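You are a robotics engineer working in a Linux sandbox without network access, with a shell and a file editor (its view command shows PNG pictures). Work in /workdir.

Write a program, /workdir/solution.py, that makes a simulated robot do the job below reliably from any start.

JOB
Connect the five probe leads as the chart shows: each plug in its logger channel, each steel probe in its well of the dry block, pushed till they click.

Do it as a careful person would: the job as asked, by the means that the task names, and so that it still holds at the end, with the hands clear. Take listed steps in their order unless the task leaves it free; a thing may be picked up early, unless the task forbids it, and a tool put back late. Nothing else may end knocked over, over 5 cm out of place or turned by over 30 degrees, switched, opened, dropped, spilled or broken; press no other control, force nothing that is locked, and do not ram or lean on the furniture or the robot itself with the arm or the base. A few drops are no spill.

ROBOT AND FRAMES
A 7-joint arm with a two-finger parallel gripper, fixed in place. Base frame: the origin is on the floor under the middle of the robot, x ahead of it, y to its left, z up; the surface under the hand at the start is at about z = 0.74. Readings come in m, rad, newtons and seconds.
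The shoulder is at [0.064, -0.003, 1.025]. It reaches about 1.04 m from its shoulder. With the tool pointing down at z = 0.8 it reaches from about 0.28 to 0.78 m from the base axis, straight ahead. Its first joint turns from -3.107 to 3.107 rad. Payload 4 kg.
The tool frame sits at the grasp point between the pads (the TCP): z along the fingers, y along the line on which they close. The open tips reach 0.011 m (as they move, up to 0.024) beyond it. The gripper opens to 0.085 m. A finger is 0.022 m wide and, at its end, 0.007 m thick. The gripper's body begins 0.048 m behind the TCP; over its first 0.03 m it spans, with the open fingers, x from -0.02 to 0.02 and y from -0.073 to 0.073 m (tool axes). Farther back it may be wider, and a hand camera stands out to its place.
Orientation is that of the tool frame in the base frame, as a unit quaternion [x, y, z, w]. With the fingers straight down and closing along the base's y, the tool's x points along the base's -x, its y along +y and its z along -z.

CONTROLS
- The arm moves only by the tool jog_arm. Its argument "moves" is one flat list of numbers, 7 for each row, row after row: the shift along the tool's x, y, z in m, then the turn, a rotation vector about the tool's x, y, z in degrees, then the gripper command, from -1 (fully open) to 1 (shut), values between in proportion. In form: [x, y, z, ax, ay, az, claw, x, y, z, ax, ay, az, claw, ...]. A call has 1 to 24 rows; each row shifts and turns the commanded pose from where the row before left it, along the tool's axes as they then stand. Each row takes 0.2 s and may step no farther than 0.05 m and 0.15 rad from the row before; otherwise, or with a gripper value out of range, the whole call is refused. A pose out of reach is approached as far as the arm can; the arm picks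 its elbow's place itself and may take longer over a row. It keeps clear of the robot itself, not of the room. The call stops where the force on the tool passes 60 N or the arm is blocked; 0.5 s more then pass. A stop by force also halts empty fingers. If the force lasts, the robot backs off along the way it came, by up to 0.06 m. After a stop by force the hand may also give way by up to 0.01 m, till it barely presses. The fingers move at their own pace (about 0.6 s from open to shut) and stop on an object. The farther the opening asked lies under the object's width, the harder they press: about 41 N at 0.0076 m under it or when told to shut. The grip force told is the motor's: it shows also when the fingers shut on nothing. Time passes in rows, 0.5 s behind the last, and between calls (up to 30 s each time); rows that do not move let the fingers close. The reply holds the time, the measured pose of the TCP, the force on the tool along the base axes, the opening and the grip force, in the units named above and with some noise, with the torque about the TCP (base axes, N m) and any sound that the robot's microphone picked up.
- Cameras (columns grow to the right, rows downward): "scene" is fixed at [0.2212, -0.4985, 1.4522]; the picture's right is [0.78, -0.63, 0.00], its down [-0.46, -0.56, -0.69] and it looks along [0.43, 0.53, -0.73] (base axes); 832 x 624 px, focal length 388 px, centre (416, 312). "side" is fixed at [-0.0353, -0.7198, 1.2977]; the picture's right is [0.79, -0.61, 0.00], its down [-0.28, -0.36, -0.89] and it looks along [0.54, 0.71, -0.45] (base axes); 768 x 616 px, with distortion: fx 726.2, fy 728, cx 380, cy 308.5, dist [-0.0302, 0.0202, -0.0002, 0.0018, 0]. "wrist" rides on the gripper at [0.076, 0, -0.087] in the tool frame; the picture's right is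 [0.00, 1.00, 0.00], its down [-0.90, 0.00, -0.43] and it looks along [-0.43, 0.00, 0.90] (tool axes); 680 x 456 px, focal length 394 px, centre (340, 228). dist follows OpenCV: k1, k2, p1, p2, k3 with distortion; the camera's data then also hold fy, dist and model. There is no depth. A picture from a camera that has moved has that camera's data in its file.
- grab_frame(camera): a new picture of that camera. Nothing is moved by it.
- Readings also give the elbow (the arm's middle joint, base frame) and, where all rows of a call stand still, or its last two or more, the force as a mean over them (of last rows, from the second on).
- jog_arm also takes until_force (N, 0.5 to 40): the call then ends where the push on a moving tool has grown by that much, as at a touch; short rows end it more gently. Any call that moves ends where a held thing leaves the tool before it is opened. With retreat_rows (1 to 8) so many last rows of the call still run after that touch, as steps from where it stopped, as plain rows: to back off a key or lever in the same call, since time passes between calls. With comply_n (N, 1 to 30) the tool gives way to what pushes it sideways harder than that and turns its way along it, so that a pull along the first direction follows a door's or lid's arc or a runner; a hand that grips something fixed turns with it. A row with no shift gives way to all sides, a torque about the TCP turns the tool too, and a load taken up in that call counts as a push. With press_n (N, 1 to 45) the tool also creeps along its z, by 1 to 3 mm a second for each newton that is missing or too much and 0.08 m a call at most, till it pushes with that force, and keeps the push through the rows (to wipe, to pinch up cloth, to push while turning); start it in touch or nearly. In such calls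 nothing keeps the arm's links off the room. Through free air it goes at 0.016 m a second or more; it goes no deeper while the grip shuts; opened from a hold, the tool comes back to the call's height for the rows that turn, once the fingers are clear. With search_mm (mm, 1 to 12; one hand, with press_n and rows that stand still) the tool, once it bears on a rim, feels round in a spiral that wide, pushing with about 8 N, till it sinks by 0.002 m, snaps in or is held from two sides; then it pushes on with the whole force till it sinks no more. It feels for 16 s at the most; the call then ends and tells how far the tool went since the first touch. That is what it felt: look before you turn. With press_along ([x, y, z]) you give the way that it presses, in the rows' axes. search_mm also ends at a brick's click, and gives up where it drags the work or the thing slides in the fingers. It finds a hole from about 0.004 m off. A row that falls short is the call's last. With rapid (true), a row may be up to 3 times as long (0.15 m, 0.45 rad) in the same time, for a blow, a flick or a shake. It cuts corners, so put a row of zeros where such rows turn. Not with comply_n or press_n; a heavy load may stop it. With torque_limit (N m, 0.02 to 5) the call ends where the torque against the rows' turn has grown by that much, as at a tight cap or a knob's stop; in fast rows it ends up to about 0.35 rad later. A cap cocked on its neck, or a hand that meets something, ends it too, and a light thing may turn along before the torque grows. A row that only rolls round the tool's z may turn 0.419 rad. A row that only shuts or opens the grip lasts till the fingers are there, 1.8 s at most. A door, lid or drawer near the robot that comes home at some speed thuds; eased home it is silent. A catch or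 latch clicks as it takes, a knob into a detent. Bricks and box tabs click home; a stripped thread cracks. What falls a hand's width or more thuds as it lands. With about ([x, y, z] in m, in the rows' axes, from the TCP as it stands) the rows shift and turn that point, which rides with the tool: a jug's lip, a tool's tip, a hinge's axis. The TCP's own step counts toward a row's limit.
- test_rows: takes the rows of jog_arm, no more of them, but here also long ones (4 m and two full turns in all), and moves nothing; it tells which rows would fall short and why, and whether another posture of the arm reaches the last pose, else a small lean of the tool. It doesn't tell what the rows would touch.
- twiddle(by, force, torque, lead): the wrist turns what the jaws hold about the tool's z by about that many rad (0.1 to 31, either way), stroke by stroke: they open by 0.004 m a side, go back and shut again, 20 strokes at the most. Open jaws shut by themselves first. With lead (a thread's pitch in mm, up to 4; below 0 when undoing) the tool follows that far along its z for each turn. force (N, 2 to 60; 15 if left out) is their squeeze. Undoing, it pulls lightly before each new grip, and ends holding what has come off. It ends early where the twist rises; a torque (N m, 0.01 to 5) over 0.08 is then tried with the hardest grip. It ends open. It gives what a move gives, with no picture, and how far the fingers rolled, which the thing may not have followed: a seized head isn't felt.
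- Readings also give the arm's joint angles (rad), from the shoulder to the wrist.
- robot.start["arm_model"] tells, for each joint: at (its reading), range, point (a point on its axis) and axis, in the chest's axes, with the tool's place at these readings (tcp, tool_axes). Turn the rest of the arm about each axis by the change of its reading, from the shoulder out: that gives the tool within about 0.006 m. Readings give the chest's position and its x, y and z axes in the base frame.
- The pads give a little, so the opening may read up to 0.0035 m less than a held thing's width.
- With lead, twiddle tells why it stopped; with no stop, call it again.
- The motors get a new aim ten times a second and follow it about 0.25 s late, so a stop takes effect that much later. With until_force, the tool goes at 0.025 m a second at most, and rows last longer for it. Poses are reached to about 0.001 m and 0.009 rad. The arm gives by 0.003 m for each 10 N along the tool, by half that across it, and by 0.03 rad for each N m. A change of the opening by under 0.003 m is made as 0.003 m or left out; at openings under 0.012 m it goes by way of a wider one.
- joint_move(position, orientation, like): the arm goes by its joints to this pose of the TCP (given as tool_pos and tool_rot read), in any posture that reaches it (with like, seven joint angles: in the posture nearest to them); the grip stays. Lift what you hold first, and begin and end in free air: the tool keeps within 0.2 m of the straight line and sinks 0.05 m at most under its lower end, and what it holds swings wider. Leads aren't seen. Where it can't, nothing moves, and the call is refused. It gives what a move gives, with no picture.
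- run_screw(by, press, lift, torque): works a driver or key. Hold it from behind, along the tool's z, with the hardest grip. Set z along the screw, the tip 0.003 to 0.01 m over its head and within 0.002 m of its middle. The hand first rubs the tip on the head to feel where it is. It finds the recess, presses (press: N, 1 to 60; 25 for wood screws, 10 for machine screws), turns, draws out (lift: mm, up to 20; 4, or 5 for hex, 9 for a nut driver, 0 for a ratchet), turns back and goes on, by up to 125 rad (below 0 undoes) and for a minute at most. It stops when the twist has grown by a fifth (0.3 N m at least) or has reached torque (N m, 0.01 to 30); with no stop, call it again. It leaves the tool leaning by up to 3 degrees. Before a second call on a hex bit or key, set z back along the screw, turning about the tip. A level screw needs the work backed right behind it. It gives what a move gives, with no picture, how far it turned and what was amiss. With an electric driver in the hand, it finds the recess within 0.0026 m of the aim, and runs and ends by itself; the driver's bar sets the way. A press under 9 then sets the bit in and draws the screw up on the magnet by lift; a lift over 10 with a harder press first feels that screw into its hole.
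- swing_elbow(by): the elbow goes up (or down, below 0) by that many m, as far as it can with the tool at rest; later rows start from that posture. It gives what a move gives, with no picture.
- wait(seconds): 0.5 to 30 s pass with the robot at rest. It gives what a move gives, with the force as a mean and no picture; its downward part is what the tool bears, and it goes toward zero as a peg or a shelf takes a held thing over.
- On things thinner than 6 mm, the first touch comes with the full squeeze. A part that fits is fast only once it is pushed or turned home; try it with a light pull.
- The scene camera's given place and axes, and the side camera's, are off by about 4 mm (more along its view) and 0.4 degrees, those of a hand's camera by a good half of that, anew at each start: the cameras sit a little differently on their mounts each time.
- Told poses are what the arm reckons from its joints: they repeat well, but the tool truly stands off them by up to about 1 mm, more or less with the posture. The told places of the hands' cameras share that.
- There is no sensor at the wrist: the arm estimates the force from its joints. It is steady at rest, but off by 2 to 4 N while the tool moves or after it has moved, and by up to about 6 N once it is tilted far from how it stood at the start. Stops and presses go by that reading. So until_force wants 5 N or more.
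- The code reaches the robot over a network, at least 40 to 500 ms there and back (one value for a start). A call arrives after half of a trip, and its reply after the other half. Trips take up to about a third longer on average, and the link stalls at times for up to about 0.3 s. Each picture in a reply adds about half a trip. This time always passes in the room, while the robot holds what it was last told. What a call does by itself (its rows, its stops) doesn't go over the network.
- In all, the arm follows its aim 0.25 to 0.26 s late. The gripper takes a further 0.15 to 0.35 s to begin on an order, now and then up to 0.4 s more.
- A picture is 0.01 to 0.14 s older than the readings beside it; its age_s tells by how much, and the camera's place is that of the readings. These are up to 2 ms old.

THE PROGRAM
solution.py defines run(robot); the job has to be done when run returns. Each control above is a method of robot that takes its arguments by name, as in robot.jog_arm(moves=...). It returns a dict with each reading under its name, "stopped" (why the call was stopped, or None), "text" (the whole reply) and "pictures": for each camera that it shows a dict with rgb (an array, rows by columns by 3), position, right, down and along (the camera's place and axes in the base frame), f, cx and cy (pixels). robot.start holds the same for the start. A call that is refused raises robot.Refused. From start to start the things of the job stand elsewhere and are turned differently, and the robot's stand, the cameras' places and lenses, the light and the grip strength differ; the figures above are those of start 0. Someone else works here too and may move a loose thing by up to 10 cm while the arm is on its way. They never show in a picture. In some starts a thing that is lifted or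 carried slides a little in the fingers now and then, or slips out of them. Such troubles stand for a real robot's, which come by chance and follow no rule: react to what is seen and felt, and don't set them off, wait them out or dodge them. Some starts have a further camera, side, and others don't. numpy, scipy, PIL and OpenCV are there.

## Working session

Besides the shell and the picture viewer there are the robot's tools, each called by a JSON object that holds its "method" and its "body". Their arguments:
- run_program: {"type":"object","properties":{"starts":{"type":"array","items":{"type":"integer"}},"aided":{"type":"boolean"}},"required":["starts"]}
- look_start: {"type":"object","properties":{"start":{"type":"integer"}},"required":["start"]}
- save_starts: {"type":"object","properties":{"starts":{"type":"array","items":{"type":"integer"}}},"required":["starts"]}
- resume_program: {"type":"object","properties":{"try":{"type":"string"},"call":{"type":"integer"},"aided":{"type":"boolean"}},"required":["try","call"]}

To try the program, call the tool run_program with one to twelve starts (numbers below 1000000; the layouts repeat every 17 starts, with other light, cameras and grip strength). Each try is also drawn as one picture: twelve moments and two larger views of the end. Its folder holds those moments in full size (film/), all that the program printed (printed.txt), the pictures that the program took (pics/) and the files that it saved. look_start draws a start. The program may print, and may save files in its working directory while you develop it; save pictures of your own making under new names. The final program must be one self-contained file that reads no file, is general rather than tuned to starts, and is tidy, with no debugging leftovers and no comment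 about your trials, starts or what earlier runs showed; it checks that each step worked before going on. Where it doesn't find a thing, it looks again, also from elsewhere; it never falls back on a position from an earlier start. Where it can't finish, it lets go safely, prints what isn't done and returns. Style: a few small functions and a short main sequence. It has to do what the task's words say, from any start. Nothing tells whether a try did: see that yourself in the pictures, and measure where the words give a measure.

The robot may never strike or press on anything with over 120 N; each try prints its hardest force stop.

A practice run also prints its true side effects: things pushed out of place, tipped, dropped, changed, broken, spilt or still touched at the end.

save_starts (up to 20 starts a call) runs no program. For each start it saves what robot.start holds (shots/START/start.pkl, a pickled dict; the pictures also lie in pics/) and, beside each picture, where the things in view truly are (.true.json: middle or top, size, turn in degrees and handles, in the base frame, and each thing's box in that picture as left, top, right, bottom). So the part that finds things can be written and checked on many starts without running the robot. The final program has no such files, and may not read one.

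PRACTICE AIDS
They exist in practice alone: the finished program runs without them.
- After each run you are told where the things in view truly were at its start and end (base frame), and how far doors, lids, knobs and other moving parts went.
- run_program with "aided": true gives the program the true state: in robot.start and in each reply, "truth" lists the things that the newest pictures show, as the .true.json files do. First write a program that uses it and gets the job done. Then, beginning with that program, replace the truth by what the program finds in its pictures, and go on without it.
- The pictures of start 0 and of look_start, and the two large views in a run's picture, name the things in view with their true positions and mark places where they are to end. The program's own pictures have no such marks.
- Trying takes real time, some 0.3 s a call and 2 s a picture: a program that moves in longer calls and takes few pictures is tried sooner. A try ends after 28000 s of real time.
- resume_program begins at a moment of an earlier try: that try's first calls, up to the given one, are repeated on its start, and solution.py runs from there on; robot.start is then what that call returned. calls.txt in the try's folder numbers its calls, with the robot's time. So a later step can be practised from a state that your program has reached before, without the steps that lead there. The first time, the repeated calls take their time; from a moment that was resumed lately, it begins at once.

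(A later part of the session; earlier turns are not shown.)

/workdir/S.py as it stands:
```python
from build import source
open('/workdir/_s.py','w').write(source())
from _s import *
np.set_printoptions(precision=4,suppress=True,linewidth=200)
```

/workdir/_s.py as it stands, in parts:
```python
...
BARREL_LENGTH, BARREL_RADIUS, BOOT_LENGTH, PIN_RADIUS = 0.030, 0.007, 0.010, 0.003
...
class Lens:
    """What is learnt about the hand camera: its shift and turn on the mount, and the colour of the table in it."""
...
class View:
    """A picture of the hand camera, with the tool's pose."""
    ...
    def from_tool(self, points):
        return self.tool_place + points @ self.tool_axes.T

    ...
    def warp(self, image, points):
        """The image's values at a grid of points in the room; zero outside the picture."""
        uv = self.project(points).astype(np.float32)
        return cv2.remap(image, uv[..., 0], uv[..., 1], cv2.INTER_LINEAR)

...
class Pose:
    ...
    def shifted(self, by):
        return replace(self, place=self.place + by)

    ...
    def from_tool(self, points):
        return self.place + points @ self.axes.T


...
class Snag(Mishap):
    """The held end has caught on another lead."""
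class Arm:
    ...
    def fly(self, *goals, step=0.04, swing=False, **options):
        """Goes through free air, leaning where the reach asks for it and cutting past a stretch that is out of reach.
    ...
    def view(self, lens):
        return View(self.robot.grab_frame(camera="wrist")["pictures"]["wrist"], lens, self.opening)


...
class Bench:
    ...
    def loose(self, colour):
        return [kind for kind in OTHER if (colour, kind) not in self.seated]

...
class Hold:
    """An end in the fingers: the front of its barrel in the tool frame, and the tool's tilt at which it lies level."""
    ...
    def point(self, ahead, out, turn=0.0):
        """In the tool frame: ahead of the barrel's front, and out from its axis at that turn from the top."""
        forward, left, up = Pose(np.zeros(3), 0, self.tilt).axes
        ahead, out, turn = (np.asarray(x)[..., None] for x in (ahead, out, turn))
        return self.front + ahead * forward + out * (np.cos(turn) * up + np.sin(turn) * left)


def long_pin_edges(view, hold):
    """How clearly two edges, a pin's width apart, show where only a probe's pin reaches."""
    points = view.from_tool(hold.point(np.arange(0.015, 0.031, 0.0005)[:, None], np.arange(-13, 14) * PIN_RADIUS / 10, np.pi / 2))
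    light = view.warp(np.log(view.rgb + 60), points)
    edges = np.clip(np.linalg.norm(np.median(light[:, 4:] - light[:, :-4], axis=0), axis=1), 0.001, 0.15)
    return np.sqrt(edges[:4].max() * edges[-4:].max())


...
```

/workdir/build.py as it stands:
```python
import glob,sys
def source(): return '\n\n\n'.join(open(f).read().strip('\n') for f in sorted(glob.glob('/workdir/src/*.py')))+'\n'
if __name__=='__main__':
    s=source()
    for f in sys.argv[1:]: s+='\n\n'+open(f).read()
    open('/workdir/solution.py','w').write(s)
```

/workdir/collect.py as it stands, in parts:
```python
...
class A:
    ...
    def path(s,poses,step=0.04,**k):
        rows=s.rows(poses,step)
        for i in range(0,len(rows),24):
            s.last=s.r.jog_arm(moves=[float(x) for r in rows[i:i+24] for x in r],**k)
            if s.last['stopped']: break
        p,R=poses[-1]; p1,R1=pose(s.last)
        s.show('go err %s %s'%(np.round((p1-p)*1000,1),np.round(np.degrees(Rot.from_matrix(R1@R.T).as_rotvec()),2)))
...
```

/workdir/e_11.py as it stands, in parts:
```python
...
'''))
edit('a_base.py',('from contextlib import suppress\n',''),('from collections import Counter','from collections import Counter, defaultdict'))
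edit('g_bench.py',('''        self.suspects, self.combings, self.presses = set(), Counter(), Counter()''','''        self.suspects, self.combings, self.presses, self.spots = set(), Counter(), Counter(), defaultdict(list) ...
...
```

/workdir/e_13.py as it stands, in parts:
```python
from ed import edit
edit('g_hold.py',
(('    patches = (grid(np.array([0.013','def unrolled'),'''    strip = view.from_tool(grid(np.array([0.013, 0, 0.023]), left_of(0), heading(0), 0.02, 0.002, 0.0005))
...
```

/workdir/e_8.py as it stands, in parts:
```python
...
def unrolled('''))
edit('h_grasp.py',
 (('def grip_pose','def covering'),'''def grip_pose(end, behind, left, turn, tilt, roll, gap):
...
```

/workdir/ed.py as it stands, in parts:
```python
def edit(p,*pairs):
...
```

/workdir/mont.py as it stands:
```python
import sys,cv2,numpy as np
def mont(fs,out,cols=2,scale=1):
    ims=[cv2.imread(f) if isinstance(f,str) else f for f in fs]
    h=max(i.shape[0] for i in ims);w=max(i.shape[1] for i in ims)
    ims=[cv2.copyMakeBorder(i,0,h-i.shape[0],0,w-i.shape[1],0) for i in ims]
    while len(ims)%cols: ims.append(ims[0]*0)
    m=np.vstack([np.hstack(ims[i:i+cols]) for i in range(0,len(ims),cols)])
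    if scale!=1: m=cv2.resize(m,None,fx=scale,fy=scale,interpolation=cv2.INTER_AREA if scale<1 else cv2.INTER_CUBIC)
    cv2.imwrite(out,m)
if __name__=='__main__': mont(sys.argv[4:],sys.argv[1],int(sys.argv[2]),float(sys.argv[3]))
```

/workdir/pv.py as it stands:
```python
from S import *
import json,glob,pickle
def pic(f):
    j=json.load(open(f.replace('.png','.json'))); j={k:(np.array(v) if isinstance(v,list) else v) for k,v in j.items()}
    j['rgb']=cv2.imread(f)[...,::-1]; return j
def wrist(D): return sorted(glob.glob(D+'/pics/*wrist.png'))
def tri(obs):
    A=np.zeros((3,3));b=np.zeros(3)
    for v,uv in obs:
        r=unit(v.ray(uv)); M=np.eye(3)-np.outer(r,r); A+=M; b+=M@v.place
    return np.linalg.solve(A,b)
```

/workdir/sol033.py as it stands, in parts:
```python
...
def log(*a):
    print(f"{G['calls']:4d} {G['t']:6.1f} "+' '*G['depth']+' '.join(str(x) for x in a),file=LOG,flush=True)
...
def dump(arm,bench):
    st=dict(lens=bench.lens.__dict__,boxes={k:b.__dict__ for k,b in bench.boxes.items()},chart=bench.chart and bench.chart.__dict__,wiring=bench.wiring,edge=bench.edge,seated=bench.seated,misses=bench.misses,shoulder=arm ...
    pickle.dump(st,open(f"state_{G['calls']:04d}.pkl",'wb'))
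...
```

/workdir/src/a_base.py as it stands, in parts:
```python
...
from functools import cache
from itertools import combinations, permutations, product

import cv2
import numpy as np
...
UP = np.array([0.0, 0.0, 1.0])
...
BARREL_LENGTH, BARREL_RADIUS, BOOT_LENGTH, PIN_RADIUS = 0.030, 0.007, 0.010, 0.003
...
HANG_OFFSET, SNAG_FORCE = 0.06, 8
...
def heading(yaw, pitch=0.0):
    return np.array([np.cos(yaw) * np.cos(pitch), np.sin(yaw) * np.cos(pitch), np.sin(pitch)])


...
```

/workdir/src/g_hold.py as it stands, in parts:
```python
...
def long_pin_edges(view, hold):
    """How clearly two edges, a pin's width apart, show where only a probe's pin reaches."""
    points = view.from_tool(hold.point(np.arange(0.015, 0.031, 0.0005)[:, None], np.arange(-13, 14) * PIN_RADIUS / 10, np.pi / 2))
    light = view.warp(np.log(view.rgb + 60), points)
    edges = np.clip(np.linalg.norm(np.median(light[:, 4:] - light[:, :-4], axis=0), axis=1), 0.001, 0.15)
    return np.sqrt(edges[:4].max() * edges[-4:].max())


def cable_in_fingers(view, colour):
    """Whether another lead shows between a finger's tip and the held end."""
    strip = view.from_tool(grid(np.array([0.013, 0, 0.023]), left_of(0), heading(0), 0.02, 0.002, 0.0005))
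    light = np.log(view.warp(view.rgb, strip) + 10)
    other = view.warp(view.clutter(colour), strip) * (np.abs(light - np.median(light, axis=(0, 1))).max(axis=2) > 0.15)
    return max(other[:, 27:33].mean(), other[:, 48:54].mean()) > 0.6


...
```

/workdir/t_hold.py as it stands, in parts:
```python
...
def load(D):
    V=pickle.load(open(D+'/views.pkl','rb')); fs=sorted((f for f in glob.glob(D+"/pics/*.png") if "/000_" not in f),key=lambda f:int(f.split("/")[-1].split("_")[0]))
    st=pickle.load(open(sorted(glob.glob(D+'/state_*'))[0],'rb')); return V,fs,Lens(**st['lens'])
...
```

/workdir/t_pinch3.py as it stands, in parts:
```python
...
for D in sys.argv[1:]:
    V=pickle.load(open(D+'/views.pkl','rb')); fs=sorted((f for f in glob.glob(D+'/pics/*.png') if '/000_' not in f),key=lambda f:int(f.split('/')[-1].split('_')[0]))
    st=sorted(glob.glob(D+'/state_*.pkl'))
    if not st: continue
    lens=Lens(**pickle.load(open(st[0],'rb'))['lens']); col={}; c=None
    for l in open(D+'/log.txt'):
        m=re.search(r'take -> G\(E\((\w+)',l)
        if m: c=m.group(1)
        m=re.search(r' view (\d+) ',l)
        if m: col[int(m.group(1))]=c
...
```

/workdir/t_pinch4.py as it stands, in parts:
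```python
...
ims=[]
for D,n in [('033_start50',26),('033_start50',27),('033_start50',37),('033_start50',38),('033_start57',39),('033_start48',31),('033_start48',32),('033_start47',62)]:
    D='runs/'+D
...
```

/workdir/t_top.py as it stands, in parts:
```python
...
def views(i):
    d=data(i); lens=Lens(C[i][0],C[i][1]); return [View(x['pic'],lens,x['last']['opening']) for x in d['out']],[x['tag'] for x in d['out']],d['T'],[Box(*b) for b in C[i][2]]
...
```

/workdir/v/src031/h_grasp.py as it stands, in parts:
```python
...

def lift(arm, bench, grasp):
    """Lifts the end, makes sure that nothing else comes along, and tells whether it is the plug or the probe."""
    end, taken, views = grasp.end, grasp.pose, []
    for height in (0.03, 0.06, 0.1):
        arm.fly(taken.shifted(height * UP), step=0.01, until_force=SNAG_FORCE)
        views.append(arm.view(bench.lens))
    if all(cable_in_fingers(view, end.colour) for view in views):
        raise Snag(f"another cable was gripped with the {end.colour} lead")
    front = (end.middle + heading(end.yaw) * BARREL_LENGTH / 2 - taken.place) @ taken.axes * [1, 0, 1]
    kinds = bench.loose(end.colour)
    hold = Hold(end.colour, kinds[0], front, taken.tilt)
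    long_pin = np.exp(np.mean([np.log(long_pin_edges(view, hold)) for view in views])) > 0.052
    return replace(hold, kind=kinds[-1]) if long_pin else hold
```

```bash
cd /workdir; cat src/c_boxes.py src/d_ends.py src/e_chart.py
```

```text
# ---------------------------------------------------------------- the logger and the dry block

@dataclass
class Box:
    """The logger (takes plugs) or the dry block (takes probes): its middle socket and the way that pins go in."""
    takes: str
    middle: np.ndarray
    yaw: float

    def socket(self, index):
        return self.middle + np.multiply.outer(2 - np.asarray(index), left_of(self.yaw)) * SOCKET_PITCH

    def moved(self, change):
        return Box(self.takes, self.middle + [change[0], change[1], 0], self.yaw + change[2])

    def corners(self, margin=0.0):
        return np.array([at_height(self.middle + heading(self.yaw) * a + left_of(self.yaw) * b, z)
                         for a in (-margin, BOX_DEPTH + margin)
                         for b in (-BOX_WIDTH / 2 - margin, BOX_WIDTH / 2 + margin)
                         for z in (TABLE, TABLE + BOX_HEIGHT[self.takes] + margin)])

    def distance(self, points):
        offset = points - self.middle
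        gaps = np.stack([np.abs(offset @ heading(self.yaw) - BOX_DEPTH / 2) - BOX_DEPTH / 2,
                         np.abs(offset @ left_of(self.yaw)) - BOX_WIDTH / 2,
                         points[..., 2] - TABLE - BOX_HEIGHT[self.takes]], axis=-1)
        return np.linalg.norm(np.maximum(gaps, 0), axis=-1) + np.minimum(gaps.max(axis=-1), 0)


def glyph(character):
    """The character in narrow bold print, 22 mm high, at two pixels a millimetre."""
    canvas = np.zeros((200, 200), np.uint8)
    cv2.putText(canvas, character, (40, 150), cv2.FONT_HERSHEY_SIMPLEX, 5, 1, 1)
    x, y, width, height = cv2.boundingRect(canvas)
    strokes = cv2.resize(np.float32(canvas[y:y + height, x:x + width]), (round(16 * width / 70), 38), interpolation=cv2.INTER_AREA)
    margin = 36 - strokes.shape[1]
    strokes = np.pad(np.float32(strokes > 0), ((7, 7), (margin // 2, margin - margin // 2)))
    return blur(cv2.dilate(strokes, cv2.getStructuringElement(cv2.MORPH_ELLIPSE, (7, 7))), 1.5)


def fine_detail(image):
    detail = blur(image, 1) - blur(image, 3)
    return detail / np.sqrt(blur(detail ** 2, 6) + 9)


@cache
def printed_top(takes):
    """The vent slots and the sockets' labels on a box's top, at a pixel a millimetre, the front edge below."""
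    across, behind = np.meshgrid(np.arange(-95, 96), np.arange(94, 3, -1))
    slots = ramp(np.abs(across % 9.85 - 4.925), 2.65, 1.65) * (np.abs(across) < 78) * ramp(np.abs(behind - 69.3), 19.5, 18.5)
    half_width, ink = (10, -1) if takes == "plug" else (13, 1)
    labels = np.zeros((91, 191))
    for index, label in enumerate(LABELS[takes]):
        column = 15 + 40 * index
        labels[67:89, column - half_width:column + half_width + 1] = cv2.resize(glyph(label), (2 * half_width + 1, 22))
    return fine_detail(np.float32(100 * (ink * labels - slots)))


def seen_print(view, points):
    return fine_detail(view.warp(view.rgb, points)[..., 2]) * view.warp(view.clear_of_fingers, points)


def seen_top(view, box, margin=0.0):
    """What the view shows where printed_top would lie, and that far round it."""
    middle = at_height(box.middle + heading(box.yaw) * 0.049, TABLE + BOX_HEIGHT[box.takes])
    return seen_print(view, grid(middle, -left_of(box.yaw), -heading(box.yaw), 0.095 + margin, 0.045 + margin, 0.001))


def labels_agree(view, box):
    """Whether the labels over the sockets show where they should, rather than some sockets further along."""
    seen = seen_print(view, grid(box.middle + 0.027 * UP, -left_of(box.yaw), -UP, 0.195, 0.017, 0.001))
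    match = cv2.matchTemplate(seen, printed_top(box.takes)[66:], cv2.TM_CCORR).max(axis=0)
    return abs(match.argmax() - 100) < 6


def top_likeness(view, box):
    """How well the view shows the box's top there: the slots and the labels count alike."""
    pairs = zip(*(np.split(top, [55]) for top in (seen_top(view, box), printed_top(box.takes))))
    return np.mean([np.sum(seen * printed) / np.sqrt(np.sum(seen ** 2) * np.sum(printed ** 2) + 1) for seen, printed in pairs])


def find_top(view, box, reach, turn):
    """The likeness and the box that fit the view best, within that reach and turn of the given box."""
    def best_shift(angle):
        turned = box.moved([0, 0, angle])
        match = cv2.matchTemplate(seen_top(view, turned, reach), printed_top(box.takes), cv2.TM_CCORR)
        along, across = reach - np.array(np.unravel_index(match.argmax(), match.shape)) * 0.001
        return match.max(), [*(along * heading(turned.yaw) + across * left_of(turned.yaw))[:2], angle]

    start = max(map(best_shift, np.arange(-turn, turn, 0.035)))[1]
    change, likeness = climb(lambda change: top_likeness(view, box.moved(change)), start, [0.001, 0.001, 0.01])
    return likeness, box.moved(change)


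def find_hole(view, place, yaw, reach):
    """The pixel of the empty socket that lies within reach of place, or None."""
    step, rim = 0.00025, 0.0055
    points = grid(place, left_of(yaw), UP, rim + reach, rim + reach, step)
    if not view.contains(view.project(points)).all():
        return None
    radii = np.linalg.norm(grid(np.zeros(3), heading(0), UP, rim, rim, step), axis=2)
    disc = blur(np.float32(radii > SOCKET_RADIUS), 0.7 / view.pixels_per_metre(place) / step)
    match = cv2.matchTemplate(blur(view.warp(view.grey, points), 1), disc, cv2.TM_CCOEFF_NORMED)
    row, column = np.unravel_index(match.argmax(), match.shape)
    if match.max() < 0.75 or not (0 < row < len(match) - 1 and 0 < column < len(match) - 1):
        return None
    near = match[row - 1:row + 2, column - 1:column + 2]
    peak = [index + (a - c) / (2 * (a - 2 * b + c)) for index, (a, b, c) in ((column, near[1]), (row, near[:, 1]))]
    across, up = (np.array(peak) - (len(match) - 1) / 2) * step
    return view.project(place + across * left_of(yaw) + up * UP)


def sightings(views, box, reach):
    """(view, socket number, pixel) for each empty socket that a view shows from in front."""
    found = []
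    for view in views:
        for index in range(5):
            if unit(box.socket(index) - view.place) @ heading(box.yaw) > 0.35:
                pixel = find_hole(view, box.socket(index), box.yaw, reach)
                if pixel is not None:
                    found.append((view, index, pixel))
    return found


def finger_column(views):
    """The column of the hand camera's pictures in which FINGERS_MIDDLE shows: the fingers are mirror images about it."""
    view, step = views[0], 0.0002
    points = view.from_tool(grid(FINGERS_MIDDLE, left_of(0), UP, 0.064, 0.014, step))
    edges = np.median([np.gradient(blur(view.warp(np.log(v.grey + 20), points), 1.5), axis=1) for v in views], axis=0)
    symmetry = sum(np.convolve(row, -row) for row in edges)
    return view.project(view.from_tool(FINGERS_MIDDLE + left_of(0) * (peak(symmetry) - edges.shape[1] + 1) * step / 2))[0]


def adjust(boxes, seen, views, lens):
    """The boxes' poses and the camera's seat that best explain the sightings (one list a box) and the fingers."""
    def unpack(x):
        return [box.moved(x[6 + 3 * i:9 + 3 * i]) for i, box in enumerate(boxes)], replace(lens, mount=x[:6])

    def misses(x):
        trial_boxes, trial_lens = unpack(x)
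        pixels = [view.use(trial_lens).project(box.socket(index)) - pixel
                  for box, found in zip(trial_boxes, seen) for view, index, pixel in found]
        fingers = views[0].use(trial_lens).project(views[0].from_tool(FINGERS_MIDDLE))[:1] - column
        return np.concatenate(pixels + [5 * fingers, x[:3] / 0.003, x[3:6] / 0.003])

    column = finger_column(views)
    return unpack(least_squares(misses, np.r_[lens.mount, np.zeros(3 * len(boxes))], loss="soft_l1", x_scale=0.001).x)
# ---------------------------------------------------------------- the ends of the leads

@dataclass
class End:
    """A plug or probe: the middle of its barrel and the way that its pin points."""
    colour: str
    middle: np.ndarray
    yaw: float
    quality: float = 0.0

    def patch(self, half_across, half_along, step=0.001, ahead=0.0):
        return grid(self.middle + ahead * heading(self.yaw), left_of(self.yaw), heading(self.yaw), half_across, half_along, step)


def outline_contrast(view, mask, middle, yaw):
    """By how much the mask is stronger just inside a barrel's outline than just outside."""
    axis, ray = heading(yaw), unit(middle - view.place)
    side, forward = unit(np.cross(axis, ray)), unit(axis - (axis @ ray) * ray)
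    bulge = np.cross(side, axis) * -np.sign(axis @ ray)
    flank = np.linspace(-0.011, 0.011, 5)[:, None] * axis + BARREL_RADIUS * side
    face = BARREL_LENGTH / 2 * axis + 0.0055 * (np.outer([-0.8, -0.6, 0.6, 0.8], side) + np.outer([0.6, 0.8, 0.8, 0.6], bulge))
    outward = 0.002 * np.repeat([side, forward], [5, 4], axis=0)
    inside, outside = (sample(mask, view.project(middle + np.multiply.outer([1, -1], np.vstack([flank, face]) + sign * outward)))
                       for sign in (-1, 1))
    return np.mean(inside - outside)


def tail_evidence(view, end):
    """How well the dark boot, and then a thin line of the lead's colour, show behind the barrel."""
    boot = end.patch(0.008, 0.004, ahead=-BARREL_LENGTH / 2 - 0.005)
    light = cv2.blur(view.warp(view.rgb, boot).max(axis=2), (3, 3))
    darkness = 1 - light[:, 7:10].min() / (light[:, [0, -1]].mean(axis=0).max() + 1)
    cable = view.warp(view.mask(end.colour), end.patch(0.007, 0.003, ahead=-BARREL_LENGTH / 2 - 0.016))
    return darkness + 0.5 * np.mean(cable[:, 3:12].max(axis=1) - cable[:, [0, -1]].min(axis=1))


def fit_end(view, mask, guess):
    """The end whose barrel the mask shows about there and at that height, or None."""
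    z, scale = guess.middle[2], view.pixels_per_metre(guess.middle)
    (x, y, yaw), contrast = climb(lambda p: outline_contrast(view, mask, at_height(p, z), p[2]),
                                  [*guess.middle[:2], guess.yaw], [0.002, 0.002, 0.1])
    ends = [End(guess.colour, np.array([x, y, z]), yaw + turn) for turn in (0, np.pi)]
    tails = [tail_evidence(view, end) for end in ends]
    if contrast < np.interp(scale, [800, 1600], [0.4, 0.48]) or max(tails) < 0.5:
        return None
    return replace(ends[np.argmax(tails)], quality=contrast * (0.2 + np.ptp(tails)) * scale)


def barrel_mask(view, colour):
    """The colour's mask, carried on under other cables."""
    size = int(0.004 * view.f / (view.place[2] - TABLE)) * 2 + 3
    closed = cv2.morphologyEx(view.mask(colour), cv2.MORPH_CLOSE, cv2.getStructuringElement(cv2.MORPH_ELLIPSE, (size, size)))
    return np.maximum(view.mask(colour), closed * cv2.dilate(view.clutter(colour), np.ones((5, 5))))


def find_ends(view, colour, clear, z=TABLE + BARREL_RADIUS):
    """The ends of that colour which lie with their middles at height z, in the clear part of the picture."""
    mask = barrel_mask(view, colour)
    thickness = cv2.distanceTransform(np.uint8(mask > 0.4) * clear, cv2.DIST_L2, 5)
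    seeds = view.on_level(np.argwhere(thickness > 2)[:, ::-1], z)
    radii = thickness[thickness > 2] / view.pixels_per_metre(seeds)
    patches = cv2.connectedComponents(np.uint8(thickness > 2))[1][thickness > 2]
    fitting = (radii > 0.0036) & ~np.isin(patches, patches[radii > 0.016]) & (np.linalg.norm(seeds - view.place, axis=1) < 0.72)
    seeds = seeds[fitting][np.argsort(np.abs(radii[fitting] - BARREL_RADIUS))]
    mask, guesses, found = blur(mask, 1.2), [], []
    while len(seeds) and len(guesses) < 60:
        middle = seeds[flat_distance(seeds, seeds[0]) < 0.011].mean(axis=0)
        seeds = seeds[flat_distance(seeds, seeds[0]) > 0.011]
        contrast, yaw = max((outline_contrast(view, mask, middle, yaw), yaw) for yaw in np.arange(12) * np.pi / 12)
        guesses.append(End(colour, middle, yaw, contrast))
    for guess in sorted(guesses, key=lambda guess: -guess.quality)[:8]:
        end = fit_end(view, mask, guess) if guess.quality > 0.2 else None
        if end and all(flat_distance(end.middle, other.middle) > 0.012 for other in found):
            found += [end] * int(view.warp(clear, end.patch(0.005, 0.02, 0.005)).all())
    return found
# ---------------------------------------------------------------- the chart

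@dataclass
class Chart:
    """The leaning board: the middle of its lower edge, and the way that its reader faces."""
    foot: np.ndarray
    yaw: float

    def at(self, right, up):
        return self.foot - right * left_of(self.yaw) + up * heading(self.yaw, CHART_SLOPE)

    def corners(self):
        return np.array([self.at(side * CHART_WIDTH / 2, up) for side in (-1, 1) for up in (0, CHART_HEIGHT)])

    def distance(self, points):
        """From the board and the space under it, where its stand is."""
        offset = points - self.foot
        return np.max([offset @ heading(self.yaw, CHART_SLOPE + np.pi / 2), -offset @ heading(self.yaw),
                       np.abs(offset @ left_of(self.yaw)) - CHART_WIDTH / 2,
                       points[..., 2] - self.at(0, CHART_HEIGHT)[2]], axis=0)


def find_bar(view, colour):
    """The row of that colour's bar and the chart that it lies on, or None.

    The word on the bar may cut it in two. The bar's length tells its distance.
    """
    pieces = cv2.findContours(np.uint8(view.mask(colour) > 0.5), cv2.RETR_EXTERNAL, cv2.CHAIN_APPROX_SIMPLE)[0]
    pieces = [piece for piece in pieces if cv2.contourArea(piece) > 100]
    for parts in [*combinations(pieces, 2), *combinations(pieces, 1)]:
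        middle, (length, width), angle = cv2.minAreaRect(np.vstack(parts))
        if length < width:
            length, width, angle = width, length, angle + 90
        ends = middle + np.outer([-0.5, 0.5], heading(np.radians(angle))[:2]) * (length + 0.5)
        if length < 80 or not 5 < length / (width + 1) < 14 or not view.contains(ends, 5).all():
            continue
        rays = view.ray(ends) / -view.ray(ends)[:, 2:]
        ends = view.place + rays * BAR_LENGTH / np.linalg.norm(rays[1] - rays[0])
        ups = CHART_ROWS - (ends[0, 2] - TABLE - CHART_FOOT) / np.sin(CHART_SLOPE)
        row = np.abs(ups).argmin()
        if abs(ups[row]) < 0.012 and sum(map(cv2.contourArea, parts)) > 0.5 * length * width:
            yaw = yaw_of(ends[1] - ends[0]) + np.pi / 2
            yaw += np.pi * (heading(yaw) @ (ends[0] - view.place) < 0)
            foot = ends.mean(axis=0) - CHART_ROWS[row] * heading(yaw, CHART_SLOPE)
            return row, Chart(at_height(foot, TABLE + CHART_FOOT), yaw)
    return None


def read_column(view, chart, right, characters):
    """For each row, which of the characters stands in that column; None if that is in doubt."""
    scores = []
    for up in CHART_ROWS:
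        points = grid(chart.at(right, up), -left_of(chart.yaw), -heading(chart.yaw, CHART_SLOPE), 0.017, 0.017, 0.0005)
        if not view.warp(view.clear_of_fingers, points[12:-12, 12:-12]).all():
            return None
        ink = -view.warp(view.grey, points)
        scores.append([cv2.matchTemplate(ink, glyph(c), cv2.TM_CCOEFF_NORMED).max() for c in characters])
    ranked = sorted((np.array(scores)[range(5), order].sum(), order) for order in permutations(range(5)))
    return ranked[-1][1] if ranked[-1][0] > max(2.5, ranked[-2][0] + 0.04) else None


def read_chart(view):
    """The chart and the socket number for each (colour, "plug" or "probe"), or None."""
    bars = [find_bar(view, colour) for colour in COLOURS[:4]]
    if None in bars or len({row for row, _ in bars}) < 4:
        return None
    rows, charts = zip(*bars)
    rows += tuple(set(range(5)) - set(rows))
    chart = Chart(np.mean([c.foot for c in charts], axis=0), yaw_of(sum(heading(c.yaw) for c in charts)))
    columns = {"plug": read_column(view, chart, -CHART_COLUMN, LABELS["plug"]),
               "probe": read_column(view, chart, CHART_COLUMN, LABELS["probe"])}
    if None in columns.values():
        return None
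    return chart, {(colour, kind): columns[kind][row] for colour, row in zip(COLOURS, rows) for kind in columns}
```

```bash
cd /workdir; cat > t_kind8.py <<'E'
from pv import *
import re,sys
from mont import mont
def lifts(D):
    V=pickle.load(open(D+'/views.pkl','rb')); fs=sorted((f for f in glob.glob(D+'/pics/*.png') if '/000_' not in f),key=lambda f:int(f.split('/')[-1].split('_')[0]))
    lens=Lens(**pickle.load(open(sorted(glob.glob(D+'/state_*.pkl'))[0],'rb'))['lens']); out=[]; ns=[]; cur=None
    for l in open(D+'/log.txt'):
        m=re.search(r'take -> .*direct=(\w+)',l)
        if m: direct=m.group(1)=='True'; ns=[]; cur=None
        m=re.search(r' view (\d+) ',l)
        if m: ns.append(int(m.group(1)))
        m=re.search(r'lift -> H\((\w+) (\w+) \[(.*?)\] t(\S+)\)',l)
        if m and direct and len(ns)==3: cur=dict(D=D,call=int(l.split()[0]),hold=Hold(m.group(1),m.group(2),np.array(m.group(3).split(),float),float(m.group(4))),ns=ns)
        if 'push_home -> True' in l and cur: 
            cur['ns']=list(ns); cur['files']=[fs[n-1] for n in ns if 'wrist' in fs[n-1]]; cur['lens']=lens; out.append(cur); cur=None
    return out
if __name__=='__main__':
    ims=[]
    for D,c in (('031_start37',101),('031_start42',315),('033_start57',531),('031_start41',152),('031_start35',251)):
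        x=[x for x in lifts('runs/'+D) if x['call']==c][0]
        for f in (x['files']+x['files'][-1:])[:5]:
            v=View(pic(f),x['lens'],0.0143); im=np.uint8(v.rgb[250:456,250:430,::-1]).copy(); im=cv2.resize(im,None,fx=1.4,fy=1.4)
            cv2.putText(im,'%s %.3f'%(x['hold'].kind,long_pin_edges(v,x['hold'])),(2,15),0,0.5,(0,255,255),1); ims.append(im)
    mont(ims,'v/a.png',5,1)
E
python3 t_kind8.py
```

```text
(no output)
```

View /workdir/v/a.png

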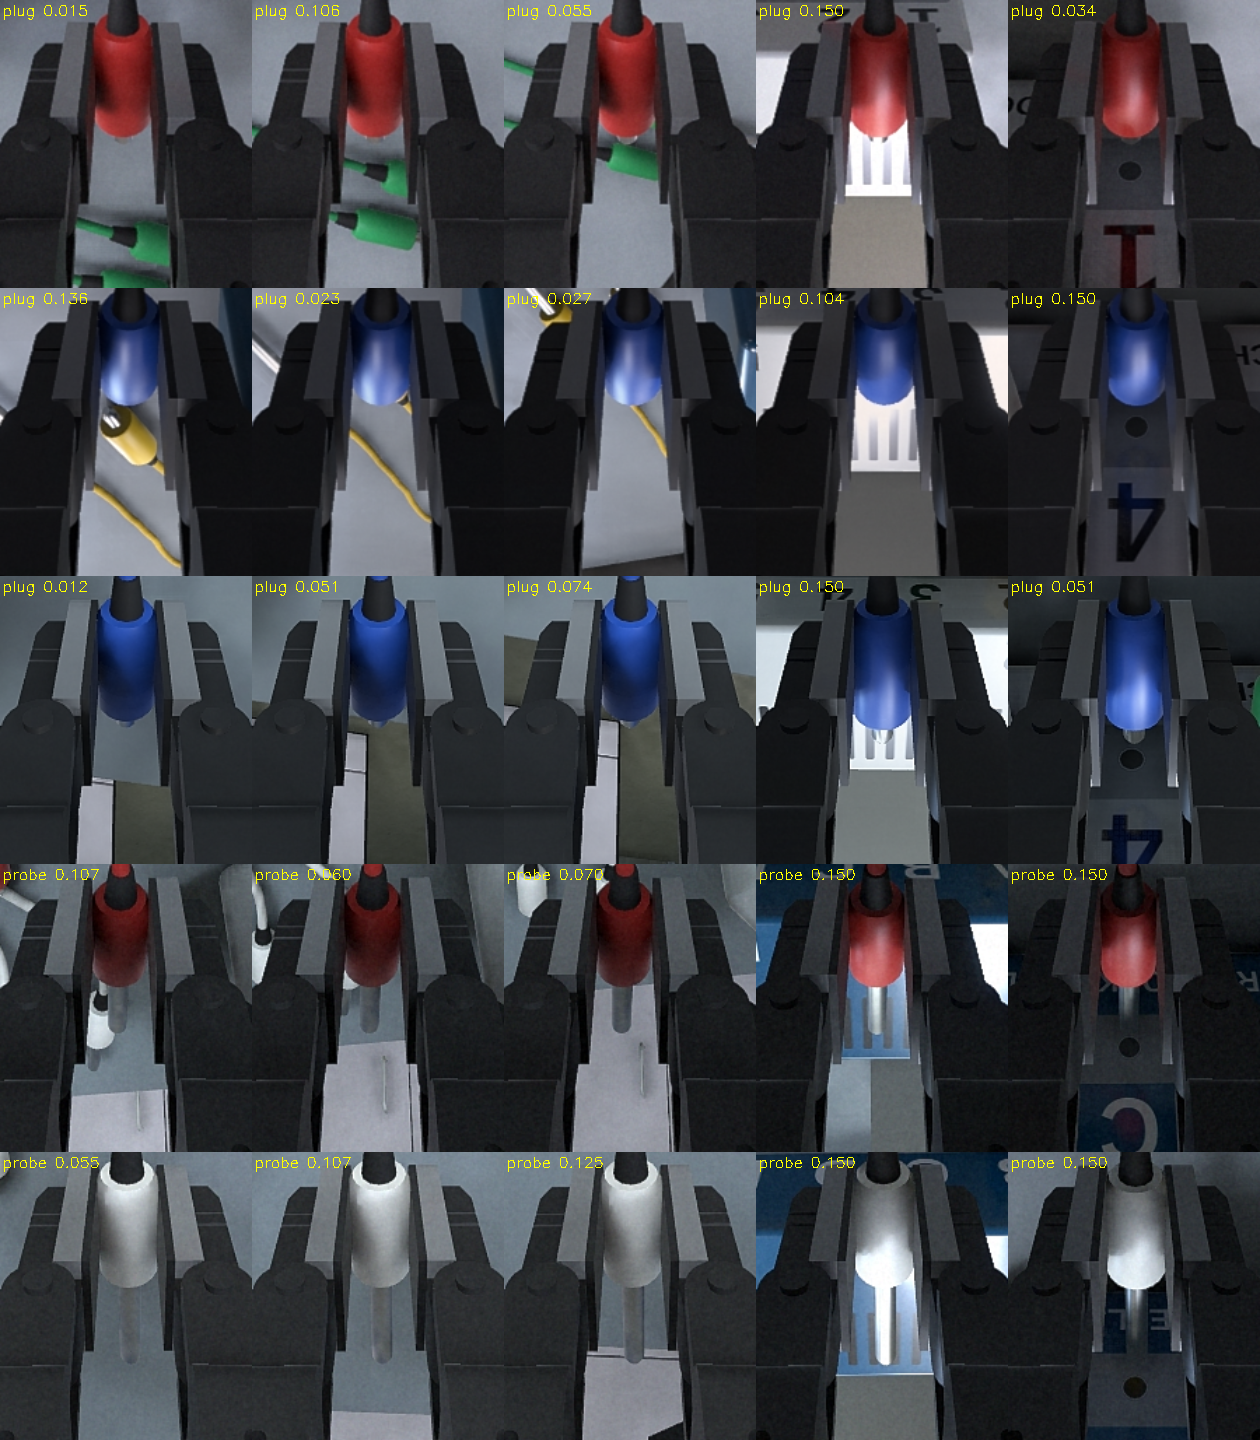

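```bash
cd /workdir; cat > t_kind9.py <<'E'
from t_kind8 import *
import os
if not os.path.exists('kind9.pkl'):
    data=[]
    for D in sorted(glob.glob('runs/02[347]_*')+glob.glob('runs/03[13]_*')):
        if not glob.glob(D+'/state_*'): continue
        for x in lifts(D):
            L=[]
            for f in x['files'][:3]:
                v=View(pic(f),x['lens'],0.0143)
                p=v.from_tool(x['hold'].point(np.arange(0.015, 0.031, 0.0005)[:, None], np.arange(-19, 20) * PIN_RADIUS / 10, np.pi / 2))
                L.append(v.warp(np.log(v.rgb+60),p))
            data.append((D[5:],x['call'],x['hold'].kind,np.array(L)))
    pickle.dump(data,open('kind9.pkl','wb'))
data=pickle.load(open('kind9.pkl','rb'))
def E(L): 
    L=L[:,:,6:-6]
    return np.clip(np.linalg.norm(np.median(L[:,:,4:]-L[:,:,:-4],axis=1),axis=2),0.001,0.15)
def per(e): return np.sqrt(e[:,:4].max(1)*e[:,-4:].max(1))
g=lambda x,axis=None: np.exp(np.log(x).mean(axis))
stats={'geo':lambda L:g(per(E(L))),'min':lambda L:per(E(L)).min(),'low2':lambda L:g(np.sort(per(E(L)))[:2]),
 'colgeo':lambda L:per(g(E(L),0)[None])[0],'colmin':lambda L:per(E(L).min(0)[None])[0],'colmed':lambda L:per(np.median(E(L),0)[None])[0],
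 'harm':lambda L:1/np.mean(1/per(E(L))),'colharm':lambda L:per((1/np.mean(1/E(L),0))[None])[0]}
for n,f in stats.items():
    a=sorted([f(d[3]) for d in data if d[2]=='plug'])[::-1]; b=sorted([f(d[3]) for d in data if d[2]=='probe'])
    print(f'{n:8s}',len(a),len(b),np.round(a[:5],3),np.round(b[:5],3),'ratio %.2f %.2f'%(b[0]/a[0],b[3]/a[3]))
E
timeout 570 python3 t_kind9.py
```

```text
geo      155 191 [0.045 0.044 0.041 0.036 0.033] [0.077 0.091 0.091 0.099 0.101] ratio 1.72 2.78
min      155 191 [0.036 0.026 0.023 0.023 0.022] [0.055 0.057 0.06  0.061 0.065] ratio 1.54 2.69
low2     155 191 [0.037 0.029 0.028 0.026 0.025] [0.065 0.071 0.077 0.081 0.089] ratio 1.74 3.05
colgeo   155 191 [0.04  0.039 0.039 0.036 0.029] [0.075 0.087 0.087 0.088 0.091] ratio 1.89 2.46
colmin   155 191 [0.033 0.023 0.02  0.019 0.017] [0.049 0.055 0.056 0.056 0.057] ratio 1.49 2.97
colmed   155 191 [0.059 0.055 0.051 0.036 0.035] [0.07  0.079 0.096 0.099 0.105] ratio 1.18 2.75
harm     155 191 [0.041 0.034 0.032 0.031 0.03 ] [0.075 0.085 0.086 0.091 0.095] ratio 1.83 2.97
colharm  155 191 [0.038 0.028 0.028 0.026 0.024] [0.07  0.078 0.078 0.079 0.079] ratio 1.85 3.08
```

```bash
cd /workdir; cat > e_14.py <<'E'
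from ed import edit
edit('h_grasp.py',
(('def lift(',None),'''def is_probe(arm, bench, hold, views):
    """Whether the held end has the long pin. In doubt, it is looked at against further backgrounds."""
    start, edges = arm.pose, [long_pin_edges(view, hold) for view in views]
    for turn, rise in ((0.2, 0), (-0.2, 0), (0, 0.03), (0.1, 0.06)):
        if not 0.037 < harmonic_mean(edges) < 0.08:
            break
        arm.fly(replace(start, yaw=start.yaw + turn).shifted(rise * UP), step=0.01, until_force=SNAG_FORCE)
        edges.append(long_pin_edges(arm.view(bench.lens), hold))
    return harmonic_mean(edges) > 0.055


def lift(arm, bench, grasp):
    """Lifts the end, makes sure that nothing else comes along, and tells whether it is the plug or the probe."""
    end, taken, views = grasp.end, grasp.pose, []
    for height in (0.03, 0.06, 0.1):
        arm.fly(taken.shifted(height * UP), step=0.01, until_force=SNAG_FORCE)
        views.append(arm.view(bench.lens))
    if all(cable_in_fingers(view, end.colour) for view in views):
        raise Snag(f"another cable was gripped with the {end.colour} lead")
    front = (end.middle + heading(end.yaw) * BARREL_LENGTH / 2 - taken.place) @ taken.axes * [1, 0, 1]
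    kinds = bench.loose(end.colour)
    hold = Hold(end.colour, kinds[0], front, taken.tilt)
    return replace(hold, kind="probe") if len(kinds) == 2 and grasp.direct and is_probe(arm, bench, hold, views) else hold
'''))
edit('g_hold.py',('    return np.sqrt(edges[:4].max() * edges[-4:].max())','    return float(np.sqrt(edges[:4].max() * edges[-4:].max()))'))
edit('a_base.py',('from itertools import combinations, permutations, product\n','from itertools import combinations, permutations, product\nfrom statistics import harmonic_mean\n'))
E
python3 e_14.py
grep -h -E "enter -> False" -B14 runs/031_start34/log.txt | cut -c1-170 | head -48
```

```text
  90  211.7  seat [  H(red probe [-0.0194  0.      0.0229] t0.141)]
  91  211.7   scene 30 seat
  91  211.7   aim [  H(red probe [-0.0194  0.      0.0229] t0.141)]
  92  211.7    view 31 P([ 0.3764 -0.0593  0.9168] y-6.26 t0.13 r-0.00) q3,7 0.431 -2.751
  92  211.7    labels_agree -> True
  92  211.7   aim -> [ 0.4416 -0.0776  0.782 ]
  95  217.7    view 32 P([ 0.3643 -0.079   0.8019] y-6.26 t0.14 r0.00) q3,7 0.173 -2.25
  95  217.7    measure_hold -> H(red probe [-0.0202  0.      0.0226] t0.137)
  95  217.7    aim-model [-0.6 -0.3  0. ] hole-aim [ 0.  -0.3  0.2]
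  95  217.7   line_up -> P([ 0.4186 -0.0784  0.8019] y-6.26 t0.14 r0.00)
  95  217.7   enter [ P([ 0.4186 -0.0784  0.8019] y-6.26 t0.14 r0.00) 0.0400]
  96  219.9    . [-47.1  -0.9  -0.1] F [ 0.2  0.1 -0.4] M [ 0.1 -0.  -0.1] op 0.0144 {'until_force': 9} []
  97  220.8    . [-45.    0.4  -0.3] F [ 0.2 -0.8 -0.5] M [ 0.24 -0.13  0.06] op 0.0144 {} []
  98  222.9    . [-35.9  -0.1  -0.2] F [ 1.1 -1.8 -2.2] M [ 0.44 -0.05 -0.1 ] op 0.0144 {'until_force': 6} ["stopped in row 7: the force on the tool changed by as much as
  98  222.9   enter -> False
--
  99  223.9    . [-38.7  -0.7  -0.3] F [ 2.  -1.9 -0.7] M [0.38 0.09 0.1 ] op 0.0144 {} []
 100  225.0    . [-41.3  -0.8  -0.2] F [ 1.7 -0.  -1.9] M [0.15 0.08 0.02] op 0.0144 {} []
 101  226.1    . [-44.5  -1.   -1.4] F [ 0.9  0.7 -1.2] M [-0.01  0.01 -0.09] op 0.0144 {} []
 101  226.1   draw_out -> True
 103  227.3    view 33 P([ 0.3648 -0.0791  0.8026] y-6.26 t0.14 r0.00) q3,7 0.175 -2.236
 103  227.3    measure_hold -> H(red probe [-0.0201  0.      0.0228] t0.146)
 103  227.3    aim-model [-0.6 -0.3  0. ] hole-aim [ 0.  -0.2  0.1]
 103  227.3   line_up -> P([ 0.4184 -0.0783  0.8017] y-6.26 t0.15 r0.00)
 103  227.3   enter [ P([ 0.4184 -0.0769  0.8009] y-6.26 t0.15 r0.00) 0.0400]
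 104  228.7    . [-45.8  -0.6  -1.1] F [-0.7 -0.1 -0.8] M [ 0.09 -0.4  -0.12] op 0.0144 {'until_force': 9} []
 105  229.6    . [-45.5   0.1   1. ] F [-0.3 -0.5 -2.1] M [ 0.14 -0.2  -0.1 ] op 0.0144 {} []
 106  230.4    . [-44.4   0.4  -0.6] F [-0.  -1.1 -2.1] M [ 0.24 -0.38  0.22] op 0.0144 {} []
 107  231.3    . [-44.7   0.1   0.2] F [ 0.8 -0.5 -1.2] M [ 0.29 -0.23  0.05] op 0.0144 {} []
 108  233.4    . [-35.7  -1.   -0.2] F [ 1.3  0.3 -0.6] M [-0.09  0.14 -0.1 ] op 0.0144 {'until_force': 6} ["stopped in row 7: the force on the tool changed by as much as
 108  233.4   enter -> False
```

```bash
cd /workdir; python3 build.py dbg.py; cp solution.py sol034.py; python3 -m pyflakes solution.py 2>/dev/null | head; python3 -c "
import ast;ast.parse(open('solution.py').read())"
```

```text
(no output)
```

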